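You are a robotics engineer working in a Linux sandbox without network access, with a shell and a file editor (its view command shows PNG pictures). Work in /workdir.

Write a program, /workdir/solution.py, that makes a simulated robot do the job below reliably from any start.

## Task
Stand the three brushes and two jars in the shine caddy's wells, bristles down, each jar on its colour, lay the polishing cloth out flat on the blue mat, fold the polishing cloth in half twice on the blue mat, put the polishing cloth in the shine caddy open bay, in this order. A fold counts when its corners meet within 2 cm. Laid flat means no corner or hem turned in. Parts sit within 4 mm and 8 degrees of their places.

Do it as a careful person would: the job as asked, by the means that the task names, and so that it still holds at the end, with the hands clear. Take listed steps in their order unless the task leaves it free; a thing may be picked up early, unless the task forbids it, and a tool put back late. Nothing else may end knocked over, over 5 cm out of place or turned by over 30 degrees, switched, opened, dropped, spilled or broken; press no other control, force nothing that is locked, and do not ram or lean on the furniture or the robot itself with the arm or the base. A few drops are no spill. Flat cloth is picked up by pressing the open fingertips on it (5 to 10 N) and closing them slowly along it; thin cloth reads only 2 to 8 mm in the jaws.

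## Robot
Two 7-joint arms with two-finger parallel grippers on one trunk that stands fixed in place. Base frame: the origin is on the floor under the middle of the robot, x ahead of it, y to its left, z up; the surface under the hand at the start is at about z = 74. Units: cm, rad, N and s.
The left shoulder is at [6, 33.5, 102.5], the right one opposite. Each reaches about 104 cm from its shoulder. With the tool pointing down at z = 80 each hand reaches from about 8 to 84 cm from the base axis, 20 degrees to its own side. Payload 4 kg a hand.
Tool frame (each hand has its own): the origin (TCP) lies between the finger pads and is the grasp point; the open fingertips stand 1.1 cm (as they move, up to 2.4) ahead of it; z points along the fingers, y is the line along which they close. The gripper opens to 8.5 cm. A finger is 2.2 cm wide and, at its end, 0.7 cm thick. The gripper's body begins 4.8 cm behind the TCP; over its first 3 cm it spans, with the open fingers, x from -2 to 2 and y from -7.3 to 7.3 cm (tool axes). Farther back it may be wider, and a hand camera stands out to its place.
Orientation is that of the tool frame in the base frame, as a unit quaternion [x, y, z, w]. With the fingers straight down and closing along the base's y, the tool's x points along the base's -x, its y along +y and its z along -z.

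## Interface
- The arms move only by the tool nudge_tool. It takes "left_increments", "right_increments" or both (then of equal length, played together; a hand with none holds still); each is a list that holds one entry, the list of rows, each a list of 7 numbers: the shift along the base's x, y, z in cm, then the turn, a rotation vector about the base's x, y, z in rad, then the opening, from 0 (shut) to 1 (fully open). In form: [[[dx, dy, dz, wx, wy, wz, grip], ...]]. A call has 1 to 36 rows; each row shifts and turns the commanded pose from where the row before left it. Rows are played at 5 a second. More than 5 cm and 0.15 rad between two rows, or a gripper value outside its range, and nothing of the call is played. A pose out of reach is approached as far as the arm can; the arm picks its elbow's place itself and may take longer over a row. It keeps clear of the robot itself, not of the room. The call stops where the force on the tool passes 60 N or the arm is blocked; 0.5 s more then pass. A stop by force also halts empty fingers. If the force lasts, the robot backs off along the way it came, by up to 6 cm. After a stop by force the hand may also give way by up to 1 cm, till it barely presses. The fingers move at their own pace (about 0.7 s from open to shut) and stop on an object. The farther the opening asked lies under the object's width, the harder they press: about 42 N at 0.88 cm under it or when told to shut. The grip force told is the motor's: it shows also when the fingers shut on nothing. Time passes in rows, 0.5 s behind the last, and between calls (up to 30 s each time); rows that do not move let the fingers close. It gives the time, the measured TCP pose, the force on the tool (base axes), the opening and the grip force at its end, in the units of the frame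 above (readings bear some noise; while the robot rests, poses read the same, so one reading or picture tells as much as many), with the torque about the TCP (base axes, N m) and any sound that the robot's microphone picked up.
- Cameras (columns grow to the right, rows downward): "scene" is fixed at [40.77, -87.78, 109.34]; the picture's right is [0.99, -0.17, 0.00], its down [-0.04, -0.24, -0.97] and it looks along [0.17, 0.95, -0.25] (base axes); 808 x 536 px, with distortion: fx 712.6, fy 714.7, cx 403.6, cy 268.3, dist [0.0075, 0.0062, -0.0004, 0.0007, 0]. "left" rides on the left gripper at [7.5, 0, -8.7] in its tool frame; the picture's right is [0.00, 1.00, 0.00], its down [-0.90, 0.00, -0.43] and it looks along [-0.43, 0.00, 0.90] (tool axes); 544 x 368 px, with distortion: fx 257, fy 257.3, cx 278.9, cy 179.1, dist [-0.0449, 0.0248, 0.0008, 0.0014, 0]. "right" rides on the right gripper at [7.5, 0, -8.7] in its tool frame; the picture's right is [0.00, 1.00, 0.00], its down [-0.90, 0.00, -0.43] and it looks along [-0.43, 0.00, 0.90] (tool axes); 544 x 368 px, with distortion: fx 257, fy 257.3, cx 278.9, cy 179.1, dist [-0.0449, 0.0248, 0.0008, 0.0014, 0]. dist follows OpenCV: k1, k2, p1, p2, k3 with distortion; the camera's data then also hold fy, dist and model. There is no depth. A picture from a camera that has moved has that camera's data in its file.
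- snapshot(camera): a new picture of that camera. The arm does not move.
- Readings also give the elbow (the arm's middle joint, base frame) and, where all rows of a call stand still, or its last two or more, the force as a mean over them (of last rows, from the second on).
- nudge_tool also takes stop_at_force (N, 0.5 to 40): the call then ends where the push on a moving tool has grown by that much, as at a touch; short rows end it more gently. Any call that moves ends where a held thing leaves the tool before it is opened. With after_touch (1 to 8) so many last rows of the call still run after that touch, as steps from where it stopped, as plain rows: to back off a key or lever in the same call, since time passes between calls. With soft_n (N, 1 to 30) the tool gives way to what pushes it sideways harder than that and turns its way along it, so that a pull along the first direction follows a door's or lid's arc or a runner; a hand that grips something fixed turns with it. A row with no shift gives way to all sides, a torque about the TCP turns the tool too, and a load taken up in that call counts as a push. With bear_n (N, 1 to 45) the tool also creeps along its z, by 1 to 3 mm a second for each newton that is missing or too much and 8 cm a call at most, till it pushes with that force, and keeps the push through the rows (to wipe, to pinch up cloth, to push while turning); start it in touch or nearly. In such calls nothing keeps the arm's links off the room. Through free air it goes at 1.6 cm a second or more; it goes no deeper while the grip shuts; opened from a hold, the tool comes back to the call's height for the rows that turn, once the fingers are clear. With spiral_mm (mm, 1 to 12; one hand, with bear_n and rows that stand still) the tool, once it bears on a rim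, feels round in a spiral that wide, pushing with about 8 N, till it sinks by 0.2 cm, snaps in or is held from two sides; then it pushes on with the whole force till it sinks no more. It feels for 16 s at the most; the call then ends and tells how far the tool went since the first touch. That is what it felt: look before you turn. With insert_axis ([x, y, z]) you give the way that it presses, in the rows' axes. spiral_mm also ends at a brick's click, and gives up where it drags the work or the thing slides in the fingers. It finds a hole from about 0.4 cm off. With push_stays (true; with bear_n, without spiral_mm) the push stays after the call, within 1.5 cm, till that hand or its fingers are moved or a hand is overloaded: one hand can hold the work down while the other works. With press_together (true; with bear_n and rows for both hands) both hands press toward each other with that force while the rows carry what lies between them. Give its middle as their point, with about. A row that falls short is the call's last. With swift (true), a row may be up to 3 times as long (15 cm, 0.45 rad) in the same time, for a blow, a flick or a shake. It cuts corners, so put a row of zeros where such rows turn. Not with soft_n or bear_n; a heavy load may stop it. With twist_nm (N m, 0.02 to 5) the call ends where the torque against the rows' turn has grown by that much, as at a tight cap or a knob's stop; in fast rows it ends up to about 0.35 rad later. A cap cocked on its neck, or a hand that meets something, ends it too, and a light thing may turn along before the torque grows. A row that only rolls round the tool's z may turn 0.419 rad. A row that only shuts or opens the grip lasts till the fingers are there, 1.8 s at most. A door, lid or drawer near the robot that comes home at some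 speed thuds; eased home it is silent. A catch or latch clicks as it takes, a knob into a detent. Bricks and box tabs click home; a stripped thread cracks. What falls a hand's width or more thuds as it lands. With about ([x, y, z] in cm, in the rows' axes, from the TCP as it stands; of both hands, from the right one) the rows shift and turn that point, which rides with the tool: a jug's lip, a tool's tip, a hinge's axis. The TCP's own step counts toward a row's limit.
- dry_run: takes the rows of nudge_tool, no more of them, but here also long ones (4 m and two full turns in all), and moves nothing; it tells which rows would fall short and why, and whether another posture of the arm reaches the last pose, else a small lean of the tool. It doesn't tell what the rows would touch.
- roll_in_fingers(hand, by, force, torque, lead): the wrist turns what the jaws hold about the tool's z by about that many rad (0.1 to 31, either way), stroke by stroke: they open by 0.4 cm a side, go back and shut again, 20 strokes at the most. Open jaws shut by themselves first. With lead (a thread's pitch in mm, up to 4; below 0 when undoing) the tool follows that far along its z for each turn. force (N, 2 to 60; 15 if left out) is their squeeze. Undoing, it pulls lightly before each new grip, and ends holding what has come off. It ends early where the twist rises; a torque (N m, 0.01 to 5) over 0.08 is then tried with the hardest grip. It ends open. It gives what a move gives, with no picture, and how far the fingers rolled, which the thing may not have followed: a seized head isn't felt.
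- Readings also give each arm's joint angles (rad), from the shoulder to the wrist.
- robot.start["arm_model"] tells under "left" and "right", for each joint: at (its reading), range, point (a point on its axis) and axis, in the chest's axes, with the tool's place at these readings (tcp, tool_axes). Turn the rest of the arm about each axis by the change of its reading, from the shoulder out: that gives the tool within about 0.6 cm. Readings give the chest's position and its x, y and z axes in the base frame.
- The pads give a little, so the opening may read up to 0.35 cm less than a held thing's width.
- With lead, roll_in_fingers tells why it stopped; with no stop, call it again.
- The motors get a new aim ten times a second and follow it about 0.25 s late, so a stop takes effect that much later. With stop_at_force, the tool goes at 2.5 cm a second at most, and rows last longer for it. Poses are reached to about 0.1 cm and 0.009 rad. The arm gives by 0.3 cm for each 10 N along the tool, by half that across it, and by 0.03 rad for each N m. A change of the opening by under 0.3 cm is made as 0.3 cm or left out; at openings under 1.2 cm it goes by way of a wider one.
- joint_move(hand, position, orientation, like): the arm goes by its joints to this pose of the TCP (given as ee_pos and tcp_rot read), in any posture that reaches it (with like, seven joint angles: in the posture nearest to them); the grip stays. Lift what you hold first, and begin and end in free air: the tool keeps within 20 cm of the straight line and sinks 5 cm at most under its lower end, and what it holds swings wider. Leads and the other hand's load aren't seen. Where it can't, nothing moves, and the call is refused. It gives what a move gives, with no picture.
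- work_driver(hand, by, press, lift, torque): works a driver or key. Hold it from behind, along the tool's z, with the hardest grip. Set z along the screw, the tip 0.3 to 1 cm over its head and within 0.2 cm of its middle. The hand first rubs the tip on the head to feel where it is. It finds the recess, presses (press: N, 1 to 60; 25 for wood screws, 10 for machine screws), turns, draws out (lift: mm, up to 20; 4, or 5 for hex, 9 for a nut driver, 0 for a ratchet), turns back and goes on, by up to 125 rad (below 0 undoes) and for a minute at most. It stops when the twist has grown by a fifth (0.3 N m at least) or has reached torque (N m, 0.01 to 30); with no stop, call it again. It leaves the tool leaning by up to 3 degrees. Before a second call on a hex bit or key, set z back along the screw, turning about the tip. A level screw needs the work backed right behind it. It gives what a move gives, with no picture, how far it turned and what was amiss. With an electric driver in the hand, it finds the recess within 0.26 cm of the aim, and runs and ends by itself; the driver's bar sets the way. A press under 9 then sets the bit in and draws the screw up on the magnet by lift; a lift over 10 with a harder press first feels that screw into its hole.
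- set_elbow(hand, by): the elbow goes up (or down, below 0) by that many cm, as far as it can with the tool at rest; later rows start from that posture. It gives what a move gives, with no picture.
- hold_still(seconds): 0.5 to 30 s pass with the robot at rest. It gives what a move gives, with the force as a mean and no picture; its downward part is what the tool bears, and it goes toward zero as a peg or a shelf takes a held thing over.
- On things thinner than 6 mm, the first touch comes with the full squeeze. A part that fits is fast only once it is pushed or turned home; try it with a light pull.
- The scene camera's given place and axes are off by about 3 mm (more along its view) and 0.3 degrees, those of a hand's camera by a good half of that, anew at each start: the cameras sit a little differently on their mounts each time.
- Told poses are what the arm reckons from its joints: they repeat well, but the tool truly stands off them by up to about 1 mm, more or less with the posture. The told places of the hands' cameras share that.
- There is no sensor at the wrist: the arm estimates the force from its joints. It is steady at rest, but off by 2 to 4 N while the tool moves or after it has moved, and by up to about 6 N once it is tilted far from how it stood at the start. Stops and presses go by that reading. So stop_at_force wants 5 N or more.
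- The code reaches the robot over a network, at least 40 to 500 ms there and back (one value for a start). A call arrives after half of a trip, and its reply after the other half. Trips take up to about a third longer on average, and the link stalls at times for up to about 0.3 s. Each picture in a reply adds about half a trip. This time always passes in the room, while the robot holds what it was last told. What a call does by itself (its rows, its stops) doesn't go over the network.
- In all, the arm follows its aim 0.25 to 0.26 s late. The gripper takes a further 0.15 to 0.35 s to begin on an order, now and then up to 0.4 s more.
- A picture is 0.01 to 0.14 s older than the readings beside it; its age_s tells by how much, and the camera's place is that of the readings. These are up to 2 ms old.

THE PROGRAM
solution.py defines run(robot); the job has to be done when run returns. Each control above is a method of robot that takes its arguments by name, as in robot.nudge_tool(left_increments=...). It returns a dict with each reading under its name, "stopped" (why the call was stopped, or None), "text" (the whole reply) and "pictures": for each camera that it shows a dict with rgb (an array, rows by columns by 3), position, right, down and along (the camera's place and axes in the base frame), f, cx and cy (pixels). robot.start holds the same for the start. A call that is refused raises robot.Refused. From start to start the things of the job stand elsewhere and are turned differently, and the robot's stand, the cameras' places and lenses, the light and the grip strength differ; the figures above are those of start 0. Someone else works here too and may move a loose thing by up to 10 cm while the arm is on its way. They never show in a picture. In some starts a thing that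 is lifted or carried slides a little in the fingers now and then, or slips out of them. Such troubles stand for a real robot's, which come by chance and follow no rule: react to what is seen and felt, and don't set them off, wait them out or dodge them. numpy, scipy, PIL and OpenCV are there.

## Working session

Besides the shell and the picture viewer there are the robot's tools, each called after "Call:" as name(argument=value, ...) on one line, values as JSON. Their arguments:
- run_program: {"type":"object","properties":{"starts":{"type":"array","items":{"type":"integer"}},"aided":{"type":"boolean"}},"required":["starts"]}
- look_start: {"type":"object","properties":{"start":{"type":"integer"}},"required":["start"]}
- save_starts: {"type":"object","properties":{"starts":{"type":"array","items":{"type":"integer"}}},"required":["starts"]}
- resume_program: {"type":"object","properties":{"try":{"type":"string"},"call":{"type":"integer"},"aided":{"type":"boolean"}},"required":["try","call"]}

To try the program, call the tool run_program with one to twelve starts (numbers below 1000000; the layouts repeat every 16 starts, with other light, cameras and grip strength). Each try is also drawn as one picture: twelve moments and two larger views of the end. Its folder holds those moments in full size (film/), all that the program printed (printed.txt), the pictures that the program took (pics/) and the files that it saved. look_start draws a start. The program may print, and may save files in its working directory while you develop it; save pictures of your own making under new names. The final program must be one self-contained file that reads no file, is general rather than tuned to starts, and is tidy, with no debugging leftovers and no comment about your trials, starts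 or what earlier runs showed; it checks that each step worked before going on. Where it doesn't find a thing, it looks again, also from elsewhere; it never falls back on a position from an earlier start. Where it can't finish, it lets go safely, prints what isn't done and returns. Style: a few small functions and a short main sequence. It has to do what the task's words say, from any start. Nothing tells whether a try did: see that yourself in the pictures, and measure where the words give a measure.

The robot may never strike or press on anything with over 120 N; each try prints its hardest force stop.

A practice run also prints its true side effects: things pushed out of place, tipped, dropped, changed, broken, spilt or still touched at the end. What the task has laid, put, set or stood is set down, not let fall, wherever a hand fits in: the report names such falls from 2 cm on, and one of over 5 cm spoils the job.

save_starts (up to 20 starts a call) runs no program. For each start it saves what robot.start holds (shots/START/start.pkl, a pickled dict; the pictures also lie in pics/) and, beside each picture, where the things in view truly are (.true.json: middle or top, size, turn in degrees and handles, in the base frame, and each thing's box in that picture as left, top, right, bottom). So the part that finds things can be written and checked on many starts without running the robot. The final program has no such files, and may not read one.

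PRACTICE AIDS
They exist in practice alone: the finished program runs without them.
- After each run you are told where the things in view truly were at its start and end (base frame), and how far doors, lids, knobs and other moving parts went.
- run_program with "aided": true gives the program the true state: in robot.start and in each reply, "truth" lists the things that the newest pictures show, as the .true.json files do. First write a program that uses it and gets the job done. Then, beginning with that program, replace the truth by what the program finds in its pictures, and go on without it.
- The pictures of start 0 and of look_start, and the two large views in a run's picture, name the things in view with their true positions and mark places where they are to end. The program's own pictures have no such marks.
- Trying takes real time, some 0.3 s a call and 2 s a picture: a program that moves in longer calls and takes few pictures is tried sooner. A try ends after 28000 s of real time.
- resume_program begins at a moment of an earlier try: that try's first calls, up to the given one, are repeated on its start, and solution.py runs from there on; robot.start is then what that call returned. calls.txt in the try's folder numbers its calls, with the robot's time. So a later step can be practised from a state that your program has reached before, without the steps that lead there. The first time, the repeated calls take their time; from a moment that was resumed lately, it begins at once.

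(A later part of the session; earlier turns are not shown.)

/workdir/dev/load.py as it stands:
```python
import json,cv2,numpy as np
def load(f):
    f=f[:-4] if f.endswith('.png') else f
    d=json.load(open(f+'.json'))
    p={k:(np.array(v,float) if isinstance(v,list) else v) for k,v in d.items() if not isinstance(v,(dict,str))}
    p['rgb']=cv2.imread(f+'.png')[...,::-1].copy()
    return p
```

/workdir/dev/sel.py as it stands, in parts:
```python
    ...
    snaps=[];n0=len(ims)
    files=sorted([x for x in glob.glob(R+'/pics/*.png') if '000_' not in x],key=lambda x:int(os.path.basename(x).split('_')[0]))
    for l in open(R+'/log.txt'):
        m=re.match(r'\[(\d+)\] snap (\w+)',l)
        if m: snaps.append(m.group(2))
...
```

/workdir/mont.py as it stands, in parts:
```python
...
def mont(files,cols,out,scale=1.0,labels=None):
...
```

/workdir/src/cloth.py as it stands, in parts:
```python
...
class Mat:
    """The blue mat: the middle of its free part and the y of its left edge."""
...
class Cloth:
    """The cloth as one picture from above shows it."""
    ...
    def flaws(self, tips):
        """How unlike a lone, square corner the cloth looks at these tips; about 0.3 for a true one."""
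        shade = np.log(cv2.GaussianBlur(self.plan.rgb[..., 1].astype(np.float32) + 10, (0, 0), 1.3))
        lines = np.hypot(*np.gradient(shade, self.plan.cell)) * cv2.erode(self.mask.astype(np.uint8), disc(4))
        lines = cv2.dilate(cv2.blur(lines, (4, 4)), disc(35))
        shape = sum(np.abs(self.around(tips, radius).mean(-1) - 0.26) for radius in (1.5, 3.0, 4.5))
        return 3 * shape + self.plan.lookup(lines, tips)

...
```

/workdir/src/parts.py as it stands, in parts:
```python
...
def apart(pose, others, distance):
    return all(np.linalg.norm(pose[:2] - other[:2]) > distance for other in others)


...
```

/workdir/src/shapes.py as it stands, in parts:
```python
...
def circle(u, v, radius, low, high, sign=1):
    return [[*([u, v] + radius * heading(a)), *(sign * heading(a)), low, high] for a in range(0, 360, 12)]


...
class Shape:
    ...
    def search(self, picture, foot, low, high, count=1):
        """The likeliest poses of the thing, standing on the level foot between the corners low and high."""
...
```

```bash
cd /workdir; cat > sl.sh <<'EOF'
#!/bin/bash
# short log of a batch
for r in /workdir/runs/$1*; do echo "== $(basename $r) $(grep -o 't=[0-9./]*' $r/log.txt | tail -1)"; grep -e '^##' -e '!!' $r/log.txt | grep -v "as far as the arm can: row 1'" | grep -E "${2:-.}" | sed -E "s/\[\[.*\]\]//; s/top [0-9.]+ //; s/^## //; s/edges.*//; s/\{\}//; s/'//g; s/ +/ /g; s/, approached as far as the arm can: row [0-9]+ \(row [0-9]+//; s/(!!.{60}).*/\1/; s/: \(/:/g; s/\)//g; s/open /o/" | uniq | tr '\n' ';' | cut -c1-${3:-900}; echo; done
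EOF
chmod +x sl.sh; ./sl.sh 047 'diagonal [0-9]|edge|look|took n|hanging [0-9]|trouble|FAIL|!!' 1000; python3 dev/sel.py 047 'hand side|^## hanging|^## look' 6 6 250
```

```text
== 047_start0 t=370.5/849
look o0.34 ;trailed 29.6 flaws 1.21 {l:3, 2.0} o0.25 ;diagonal 39.0 {l:3, 2.0, r:1, 1.6} o0.17 ;laid diagonal {l:3, 2.1, r:1, 1.7} o0.42 ;hand side [72. -0.3] 0.23 {l:3, 2.1} o0.48 ;took side {l:3, 2.1, r:2, 1.3} o0.47 ;edge 26.4 {l:3, 2.1, r:2, 1.3} o0.1 ;hanging {l:3, 2.1, r:2, 1.2} o0.1 ;laid sideways {l:3, 2.1, r:2, 1.2} o0.76 ;look o0.84 ;took near 19.3 w 0.25 0.25 {l:1, 1.3, r:2, 3.1} o0.85 ;hanging 20.9 {l:1, 1.3, r:2, 2.6} o0.08 ;laid near {l:1, 1.4, r:2, 2.8} o0.88 ;look o0.91 ;took near 20.2 w 0.19 0.28 {l:1, 1.1, r:2, 2.7} o0.87 ;hanging 20.7 {l:1, 1.2, r:2, 2.9} o0.1 ;laid near {l:1, 1.2, r:2, 2.6} o0.87 ;look o0.91 ;trailed 35.6 flaws 0.33 {r:3, 1.3} o0.48 ;diagonal 38.4 {l:1, 1.1, r:3, 1.3} o0.23 ;laid diagonal {l:1, 1.2, r:3, 1.4} o0.44 ;hand side [72.9 1.9] 0.54 {l:1, 1.2} o0.48 ;took side {l:1, 1.2, r:0, 1.1} o0.47 ;edge 26.1 {l:1, 1.2, r:0, 1.1} o0.11 ;hanging {l:1, 1.2, r:0, 1.1} o0.1 ;laid sideways {l:1, 1.1, r:0, 1.0} o0.74 ;FAILED the cloth could not be laid flat;

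== 047_start2 t=616.9/1712
look o0.26 ;trailed 29.6 flaws 0.86 {r:2, 6.0} o0.29 ;diagonal 29.2 {l:0, 6.3, r:2, 5.9} o0.14 ;trailed 29.7 flaws 0.28 {l:0, 6.5} o0.29 ;diagonal 35.3 {l:0, 6.6, r:2, 1.0} o0.14 ;trailed 32.3 flaws 0.62 {r:2, 1.0} o0.22 ;diagonal 36.0 {l:0, 3.2, r:2, 0.9} o0.12 ;trailed 28.2 flaws 1.00 {l:0, 3.3} o0.25 ;diagonal 35.3 {l:0, 3.1, r:2, 2.0} o0.12 ;trouble the cloth does not open;look o0.25 ;trailed 33.5 flaws 1.01 {r:1, 2.8} o0.36 ;diagonal 34.2 {l:3, 2.7, r:1, 2.8} o0.18 ;trailed 27.7 flaws 0.54 {l:3, 2.9} o0.36 ;diagonal 32.4 {l:3, 3.0, r:1, 4.9} o0.14 ;trailed 32.5 flaws 1.15 {r:1, 4.9} o0.27 ;diagonal 35.0 {l:3, 5.6, r:1, 5.0} o0.16 ;trailed 32.4 flaws 0.98 {l:3, 5.5} o0.26 ;diagonal 36.4 {l:3, 5.7, r:1, 2.0} o0.21 ;trouble the cloth does not open;look o0.29 ;trailed 26.0 flaws 0.86 {l:3, 3.4} o0.29 ;diagonal 29.5 {l:3, 4.9, r:2, 3.0} o0.14 ;trailed 33.9 flaws 0.37 {r:2, 2.9} o0.29 ;diagonal 40.1 {l:0, 1.9, r:2, 2.9} o0.12 ;laid diagonal {l:0, 1.9, r:2, 2.9} o0.44 ;hand side [73.5 -2

== 047_start3 t=602.6/1672
look o0.27 ;trailed 29.3 flaws 1.13 {r:2, 4.5} o0.21 ;diagonal 27.0 {l:3, 8.4, r:2, 3.4} o0.13 ;trailed 26.7 flaws 0.95 {l:3, 8.2} o0.33 ;diagonal 33.4 {l:3, 8.8, r:2, 1.2} o0.14 ;trailed 34.6 flaws 0.57 {r:2, 1.2} o0.4 ;diagonal 40.8 {l:0, 1.9, r:2, 1.1} o0.15 ;laid diagonal {l:0, 2.0, r:2, 1.0} o0.44 ;hand side [75.2 9.1] 0.57 {l:0, 2.0} o0.53 ;took side {l:0, 2.0, r:1, 1.8} o0.51 ;edge 26.6 {l:0, 2.0, r:1, 1.8} o0.12 ;hanging {l:0, 2.1, r:1, 1.8} o0.11 ; !! [stopped in row 27 (left hand: the arm was blocked; the co;laid sideways {l:0, 2.0, r:1, 1.8} o0.43 ;look o0.48 ;trailed 25.7 flaws 1.63 {l:2, 1.6} o0.25 ;diagonal 36.4 {l:2, 1.6, r:0, 2.3} o0.16 ;trailed 31.4 flaws 1.22 {r:0, 2.3} o0.23 ;diagonal 37.3 {l:2, 1.1, r:0, 2.2} o0.14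 ;laid diagonal {l:2, 1.1, r:0, 2.3} o0.32 ;hand side [70.1 6.8] 0.41 {l:2, 1.2} o0.37 ;took side {l:2, 1.1, r:3, 1.5} o0.36 ;trouble the cloth slipped out of the fingers;look o0.25 ;trailed 25.3 flaws 0.63 {r:0, 2.0} o0.23 ;diagonal 29.3 {l:1, 3.9, r:0, 2

== 047_start5 t=504.8/1325
look o0.27 ;trailed 27.2 flaws 1.53 {l:0, 2.4} o0.28 ;diagonal 31.8 {l:0, 2.3, r:2, 3.1} o0.16 ;trailed 28.9 flaws 1.70 {r:2, 3.3} o0.24 ;diagonal 32.0 {l:0, 1.5, r:2, 3.2} o0.17 ;trailed 29.1 flaws 0.85 {l:0, 1.6} o0.28 ;diagonal 34.9 {l:0, 1.5, r:2, 1.2} o0.16 ;trailed 30.2 flaws 1.40 {r:2, 1.2} o0.26 ;diagonal 33.5 {l:0, 1.8, r:2, 1.2} o0.15 ;trouble the cloth does not open;look o0.23 ;trailed 27.5 flaws 1.81 {l:1, 2.8} o0.28 ; !! [stopped in row 16 (right hand: the held thing left the to;trouble the cloth slipped out of the fingers;look o0.3 ;trailed 24.5 flaws 1.91 {l:3, 6.5} o0.25 ;diagonal 26.9 {l:3, 5.6, r:2, 1.3} o0.19 ;trailed 25.7 flaws 0.92 {r:2, 1.4} o0.24 ;diagonal 29.9 {l:0, 2.5, r:2, 1.3} o0.2 ;trailed 34.9 flaws 0.76 {l:0, 2.4} o0.34 ;diagonal 39.0 {l:0, 2.3, r:2, 2.3} o0.14 ;laid diagonal {l:0, 2.4, r:2, 2.2} o0.38 ;hand side [72.8 -1.7] 0.59 {l:0, 2.4} o0.48 ;took side {l:0, 2.4, r:1, 0.7} o0.47 ;edge 27.0 {l:0, 2.5, r:1, 0.7} o0.1 ;hanging {l:0, 2.3, r:1, 0.7} o0.13

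== 047_start7 t=350.3/852
look o0.27 ;trailed 28.9 flaws 0.32 {l:0, 2.9} o0.28 ;diagonal 38.2 {l:0, 2.8, r:2, 2.1} o0.15 ;laid diagonal {l:0, 2.9, r:2, 2.1} o0.35 ;hand side [68.1 -2.1] 0.67 {l:0, 2.9} o0.4 ;took side {l:0, 2.9, r:1, 1.1} o0.38 ;edge 26.0 {l:0, 2.8, r:1, 1.0} o0.13 ;hanging {l:0, 2.9, r:1, 0.9} o0.17 ;laid sideways {l:0, 2.9, r:1, 0.9} o0.34 ;look o0.38 ; !! [left hand out of reach: joint 7 at its end (1 is at the sh;trouble the hands cannot get there;look o0.31 ;trailed 20.4 flaws 1.17 {r:3, 1.5} o0.23 ;diagonal 23.5 {l:0, 5.0, r:3, 1.4} o0.18 ; !! [left hand out of reach: joint 7 at its end (1 is at the sh;trouble the hands cannot get there;look o0.32 ;trailed 34.5 flaws 1.53 {r:1, 1.2} o0.36 ;diagonal 37.5 {l:3, 2.5, r:1, 1.2} o0.15 ;laid diagonal {l:3, 2.5, r:1, 1.2} o0.39 ;hand side [71.3 2.2] 0.87 {l:3, 2.5} o0.44 ;took side {l:3, 2.5, r:2, 1.3} o0.44 ;edge 20.4 {l:3, 2.5, r:2, 1.2} o0.14 ;trouble the hands do not hold a long edge;FAILED the cloth could not be laid flat;

== 047_start9 t=631.2/1811
look o0.28 ;trailed 29.3 flaws 0.43 {l:0, 2.0} o0.32 ;diagonal 37.2 {l:0, 1.9, r:2, 1.4} o0.11 ;laid diagonal {l:0, 2.0, r:2, 1.4} o0.32 ;hand side [70.2 0.2] 0.24 {l:0, 1.9} o0.41 ; !! [stopped in row 1 (right hand: the held thing left the too;took side {l:0, 1.9, r:1, 2.0} o0.37 ;edge 28.5 {l:0, 2.1, r:1, 3.0} o0.15 ;hanging {l:0, 2.0, r:1, 3.1} o0.14 ;laid sideways {l:0, 2.0, r:1, 3.1} o0.32 ;look o0.37 ;trailed 23.8 flaws 0.95 {l:2, 2.0} o0.23 ;diagonal 28.3 {l:2, 2.0, r:3, 5.9} o0.13 ;trailed 26.8 flaws 1.88 {r:3, 5.8} o0.22 ;diagonal 30.7 {l:1, 8.1, r:3, 5.7} o0.2 ;trailed 27.1 flaws 0.30 {l:1, 7.0} o0.25 ; !! [stopped in row 1 (right hand: the held thing left the too;diagonal 33.4 {l:1, 8.1, r:3, 2.6} o0.16 ;trailed 29.7 flaws 1.32 {r:3, 2.6} o0.33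 ;diagonal 39.4 {l:1, 2.6, r:3, 2.5} o0.19 ;laid diagonal {l:1, 2.6, r:3, 2.6} o0.43 ;hand side [71.8 1.1] 1.08 {l:1, 2.6} o0.46 ;took side {l:1, 2.6, r:0, 1.4} o0.45 ;edge 24.7 {l:1, 2.6, r:0, 1.4} o0.14 ;hanging {l:1, 2.5, r:0, 1.4} 
```

View /workdir/v/a.png

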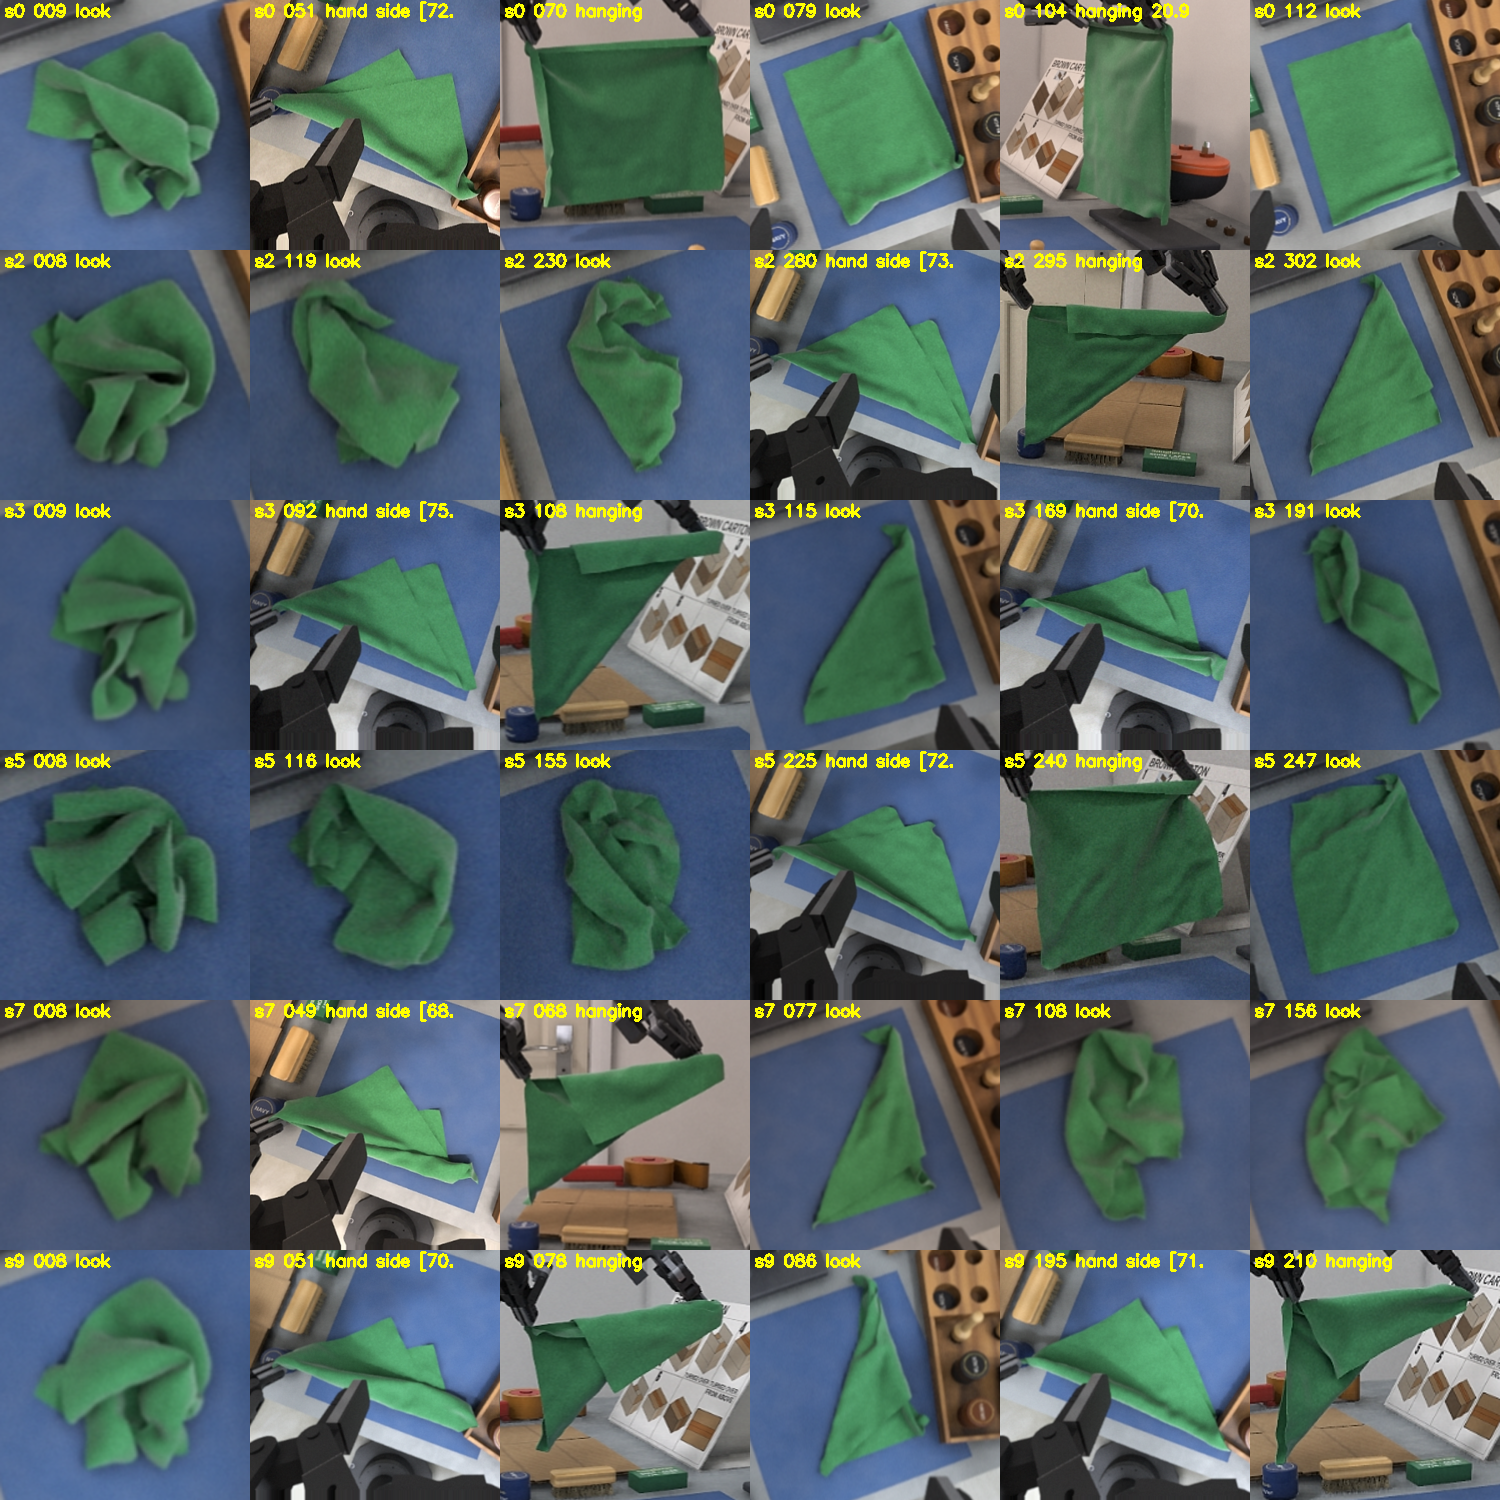

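```bash
cd /workdir; for s in 2 5 9; do grep -e '^##' runs/047_start$s/log.txt | sed -E "s/\[\[.*\]\]//; s/top [0-9.]+ //; s/^## //; s/'//g; s/ +/ /g" | tail -9 | tr '\n' ';'; echo; done; cat > dev/data.py <<'EOF'
import sys,glob,os,re,ast,cv2,numpy as np
sys.path[:0]=['.','dev']
from load import *; from mont import *
def looks(pattern, mark='look'):
    """(name, picture, true corners, open, mat) for each survey picture."""
    out=[]
    for R in sorted(glob.glob('runs/'+pattern+'*')):
        files=sorted([x for x in glob.glob(R+'/pics/*.png') if '000_' not in x],key=lambda x:int(os.path.basename(x).split('_')[0]))
        lines=open(R+'/log.txt').read().split('\n'); snaps=[]; mat=None
        off=len(files)-sum('] snap ' in x for x in lines)
        for l in lines:
            m=re.match(r'\[(\d+)\] snap (\w+)',l)
            if m: snaps.append(m.group(2))
            m=re.match(r'## mat \[\s*(\S+)\s+(\S+)\s*\] (\S+)',l)
            if m: mat=([float(m.group(1)),float(m.group(2))],float(m.group(3)))
            if l.startswith('## '+mark) and '[[' in l:
                k=len(snaps)-1
                while snaps[k]=='scene': k-=1
                f=files[k+off]
                out.append((R[5:8]+'s'+R.split('start')[-1]+' '+os.path.basename(f)[:3],load(f),np.array(ast.literal_eval(re.search(r'\[\[.*\]\]',l).group(0))),float(re.search(r'open (\S+)',l).group(1)),mat))
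    return out
def plan_view(cloth,corners,size=370,span=None,marks=()):
    P=cloth.plan; c=(cloth.outline.min(0)+cloth.outline.max(0))/2; span=span or np.ptp(cloth.outline,axis=0).max()+4
    k=size/span
    px=lambda p:(int(size/2-(p[1]-c[1])*k),int(size/2-(p[0]-c[0])*k))
    u,v=np.meshgrid(np.arange(size),np.arange(size))
    X=(c[0]-(v-size/2)/k-P.low[0])/P.cell; Y=(c[1]-(u-size/2)/k-P.low[1])/P.cell
    im=cv2.remap(P.rgb[...,::-1].copy(),X.astype(np.float32),Y.astype(np.float32),cv2.INTER_CUBIC)
    for i,p in enumerate(corners):
        cv2.circle(im,px(p),3,(0,0,255),-1); cv2.putText(im,f'{p[2]-74.1:.1f}',(px(p)[0]+4,px(p)[1]+12),0,0.35,(0,0,255),1)
    for p,t in marks:
        cv2.circle(im,px(p),6,(0,255,255),1); cv2.putText(im,t,(px(p)[0]-10,px(p)[1]-8),0,0.4,(255,255,255),1)
    return im
EOF
python3 - <<'EOF'
exec(open('/workdir/dev/data.py').read())
exec(''.join(open('src/'+n+'.py').read() for n in 'motion vision shapes parts cloth'.split()))
L=looks('047'); M=looks('046')
first=[x for i,x in enumerate(L) if i==0 or x[0][:6]!=L[i-1][0][:6]]+[[x for x in M if x[0].startswith('046s6')][0]]
last=[x for x in L if x[3]>0.8]
ims=[];names=[]
for n,p,c,o,mat in first+last[:9]:
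    cl=Cloth(p,Mat(*mat)); f=cl.flaws(cl.outline); marks=[]
    for i in np.argsort(f):
        if apart(cl.outline[i],[m[0] for m in marks],4) and len(marks)<4 and o<0.6: marks.append((cl.outline[i],f'{f[i]:.2f}'))
    ims.append(plan_view(cl,c,340,marks=marks)); names.append(n+f' {o}')
mont(ims,4,'v/a.png',1.0,names)
EOF
```

```text
hanging {l: (0, 1.9), r: (1, 0.3)} open 0.13 edges [26.7 24.1 21.5 20.2];laid sideways {l: (0, 1.8), r: (1, 0.3)} open 0.46 edges [26.8 22. 25. 20. ];look {} open 0.51 edges [29.6 24.6 25.1 22.8];flat? [72.9 0.9] 26.1 30.5 3 [ 0.1 1.4 1.6 18.8] 428;near flaws [0.73 0.76] 24.63980519403512;took near 20.0 w 0.17 0.2 {l: (2, 0.8), r: (1, 1.9)} open 0.48 edges [28.9 23.1 23.9 22.1];hanging 20.7 {l: (2, 0.8), r: (1, 2.0)} open 0.1 edges [29. 24. 31.4 23.5];laid near {l: (2, 0.7), r: (1, 2.0)} open 0.95 edges [30.8 24. 31.4 24.9];FAILED the cloth could not be laid flat;
hanging {l: (0, 2.3), r: (1, 0.7)} open 0.13 edges [24.9 23.8 28. 18.9];laid sideways {l: (0, 2.3), r: (1, 0.7)} open 0.76 edges [24.9 23.6 28.6 15.3];look {} open 0.83 edges [29.7 24.7 28.4 13.9];flat? [73. 2.2] 25.7 30.0 88 [0.9 2. 4.9 0.7] 685;near flaws [0.36 0.85] 25.30711362443375;took near 20.7 w 0.2 0.16 {l: (2, 1.8), r: (1, 1.4)} open 0.83 edges [28.7 23.6 27.6 14.8];hanging 21.6 {l: (2, 1.9), r: (1, 1.4)} open 0.09 edges [31.3 24.3 28. 22.3];laid near {l: (2, 1.9), r: (1, 1.4)} open 0.96 edges [31.5 24.3 29.2 24.3];FAILED the cloth could not be laid flat;
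trailed 28.9 flaws 0.86 {r: (2, 0.9)} open 0.33 edges [22. 17.7 16.9 17.3];diagonal 39.8 {l: (0, 2.0), r: (2, 0.9)} open 0.15 edges [26.7 20.5 28.3 23.8];laid diagonal {l: (0, 2.0), r: (2, 0.9)} open 0.4 edges [27.4 20.4 28.2 23.7];hand side [71.8 -0.8] 0.87 {l: (0, 2.0)} open 0.43 edges [26.8 21. 29. 23.8];took side {l: (0, 2.0), r: (1, 0.8)} open 0.42 edges [27.2 20.3 28.8 23.8];edge 26.9 {l: (0, 2.1), r: (1, 0.9)} open 0.11 edges [28.7 24.7 29.6 21.7];hanging {l: (0, 2.2), r: (1, 0.9)} open 0.08 edges [24.7 24.4 30.5 21.4];laid sideways {l: (0, 2.0), r: (1, 0.9)} open 0.8 edges [24.8 20.8 32.4 19.9];FAILED the cloth could not be laid flat;
```

View /workdir/v/a.png

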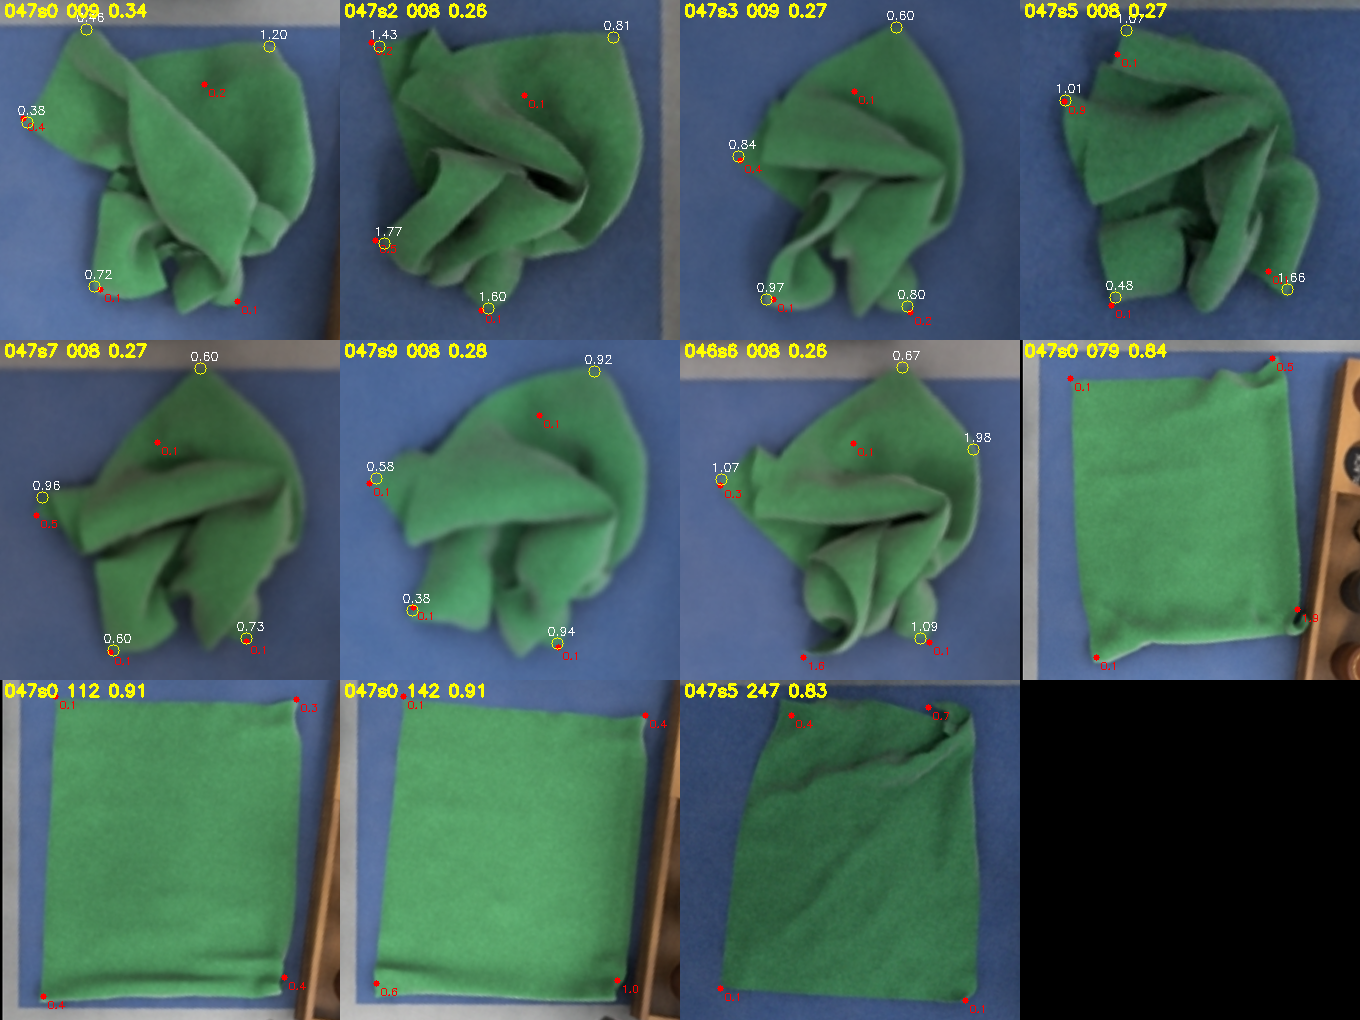

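```bash
cd /workdir; grep -B3 -A1 'blocked' runs/047_start3/log.txt | cut -c1-420 | head -8; grep -B2 'joint 7' runs/047_start7/log.txt | cut -c1-330 | head -8; grep -h -B1 'left the tool' runs/047_start*/log.txt | cut -c1-260; sed -n '/^\[8[0-9]\]/p;/^\[9[0-9]\]/p;/^\[10[0-9]\]/p;/^\[11[0-2]\]/p' runs/047_start0/log.txt | sed -E 's/ p=.*//' | tr '\n' ' '
```

```text
[88] snap scene
## hanging {'l': (0, 2.1), 'r': (1, 1.8)} [[81.7, 32.3, 99.9], [59.2, 31.3, 100.4], [58.3, 30.9, 78.1], [64.2, 28.9, 98.3]] open 0.11 top 102.9 edges [22.5 22.3 21.1 17.9]
[89] t=201.6/458 STOP l p=[80.36, 2.93, 77.36] a=[-22, 37, -2] f=[-7.6, -0.7, 1.3] gap=0.23 e=[40, 17, 122] q=[0.5, 1.1, 0.2, 1.2, -0.7, 0.3, 0.6] r p=[57.01, 2.61, 79.84] a=[44, 41, 0] f=[8.1, 0.2, -2.3] gap=0.2 e=[35, -23, 132] q=[0.4, 0.8, -0.2, 1.9, 0.1, -0.3, 0.2]
   !! ['stopped in row 27 (left hand): the arm was blocked; the commanded pose is now the measured one']
[90] snap scene
[72] t=131.5/277 l p=[57.87, -4.92, 119.15] a=[-45, 45, 0] f=[4.5, 3.7, -0.5] gap=0.2 e=[36, 40, 131] q=[-0.2, 0.8, -1.8, 1.3, -1.8, -1.2, 2.6]
[73] t=136.4/291 l p=[83.48, 10.18, 93.2] a=[-41, 43, 0] f=[4.9, 0.6, 0.4] gap=0.2 e=[46, 45, 109] q=[-0.3, 1.4, -1.7, 1.0, -1.5, -1.0, 3.1]
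   !! ['left hand out of reach, approached as far as the arm can: row 21 (row 21: joint 7 at its end (1 is at the shoulder); sho']
--
   !! ['right hand out of reach, approached as far as the arm can: row 1']
[76] t=139.2/298 l p=[83.57, 10.31, 93.1] a=[-41, 43, 0] f=[3.2, 1.2, 0.2] gap=0.2 e=[46, 45, 109] q=[-0.3, 1.4, -1.7, 1.0, -1.6, -1.0, 3.1]
   !! ['left hand out of reach, approached as far as the arm can: row 1 (row 1: joint 7 at its end (1 is at the shoulder); short']
--
[118] t=244.3/599 STOP l p=[71.54, 23.35, 100.97] a=[-25, 40, 0] f=[0.4, -0.5, -0.8] gap=0.16 e=[26, 37, 139] q=[-0.2, 0.5, -0.3, 1.6, -0.3, 0.4, 0.6] r p=[71.66, -17.26, 100.91] a=[25, 40, 0] f=[2.0, -0.3, 0.1] gap=0.0 e=[27, -34, 139] q=[-0.0, 0.5, -0.3, 1.5
   !! ['stopped in row 16 (right hand): the held thing left the tool; the commanded pose is now the measured one']
--
[47] t=92.9/207 STOP r p=[68.69, 0.32, 77.32] a=[-14, 15, 0] f=[0.1, 0.7, -0.6] gap=0.0 e=[34, -6, 120] q=[0.8, 1.1, 0.6, 1.0, -0.4, 1.0, -0.6]
   !! ['stopped in row 1 (right hand): the held thing left the tool; the commanded pose is now the measured one']
--
[131] t=261.3/661 STOP r p=[71.26, -0.27, 77.2] a=[40, 15, 0] f=[1.4, 0.9, -1.8] gap=0.0 e=[41, -20, 121] q=[0.4, 1.1, -0.2, 0.9, 0.1, 0.8, 0.2]
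   !! ['stopped in row 1 (right hand): the held thing left the tool; the commanded pose is now the measured one']
[80] t=159.5/325 STOP l [81] t=163.3/335 l [82] snap scene [83] t=171.8/361 l [84] snap scene [85] t=174.2/367 l [86] t=175.9/370 l [87] t=178.8/372 r [88] t=181.8/374 l [89] snap left [90] snap scene [91] t=185.2/378 l [92] t=186.4/379 [93] t=189.9/382 l [94] snap left [95] t=191.6/385 l [96] t=195.2/390 STOP l [97] t=197.4/398 l [98] t=198.4/401 l [99] t=200.8/406 [100] t=204.2/413 r [101] snap right [102] t=205.9/418 r [103] t=209.6/428 STOP r [104] t=211.7/435 r [105] t=212.7/438 r [106] snap scene [107] t=216.9/456 l [108] t=218.6/460 STOP l [109] t=222.4/469 l [110] snap scene [111] t=231.1/503 l [112] snap scene 
```

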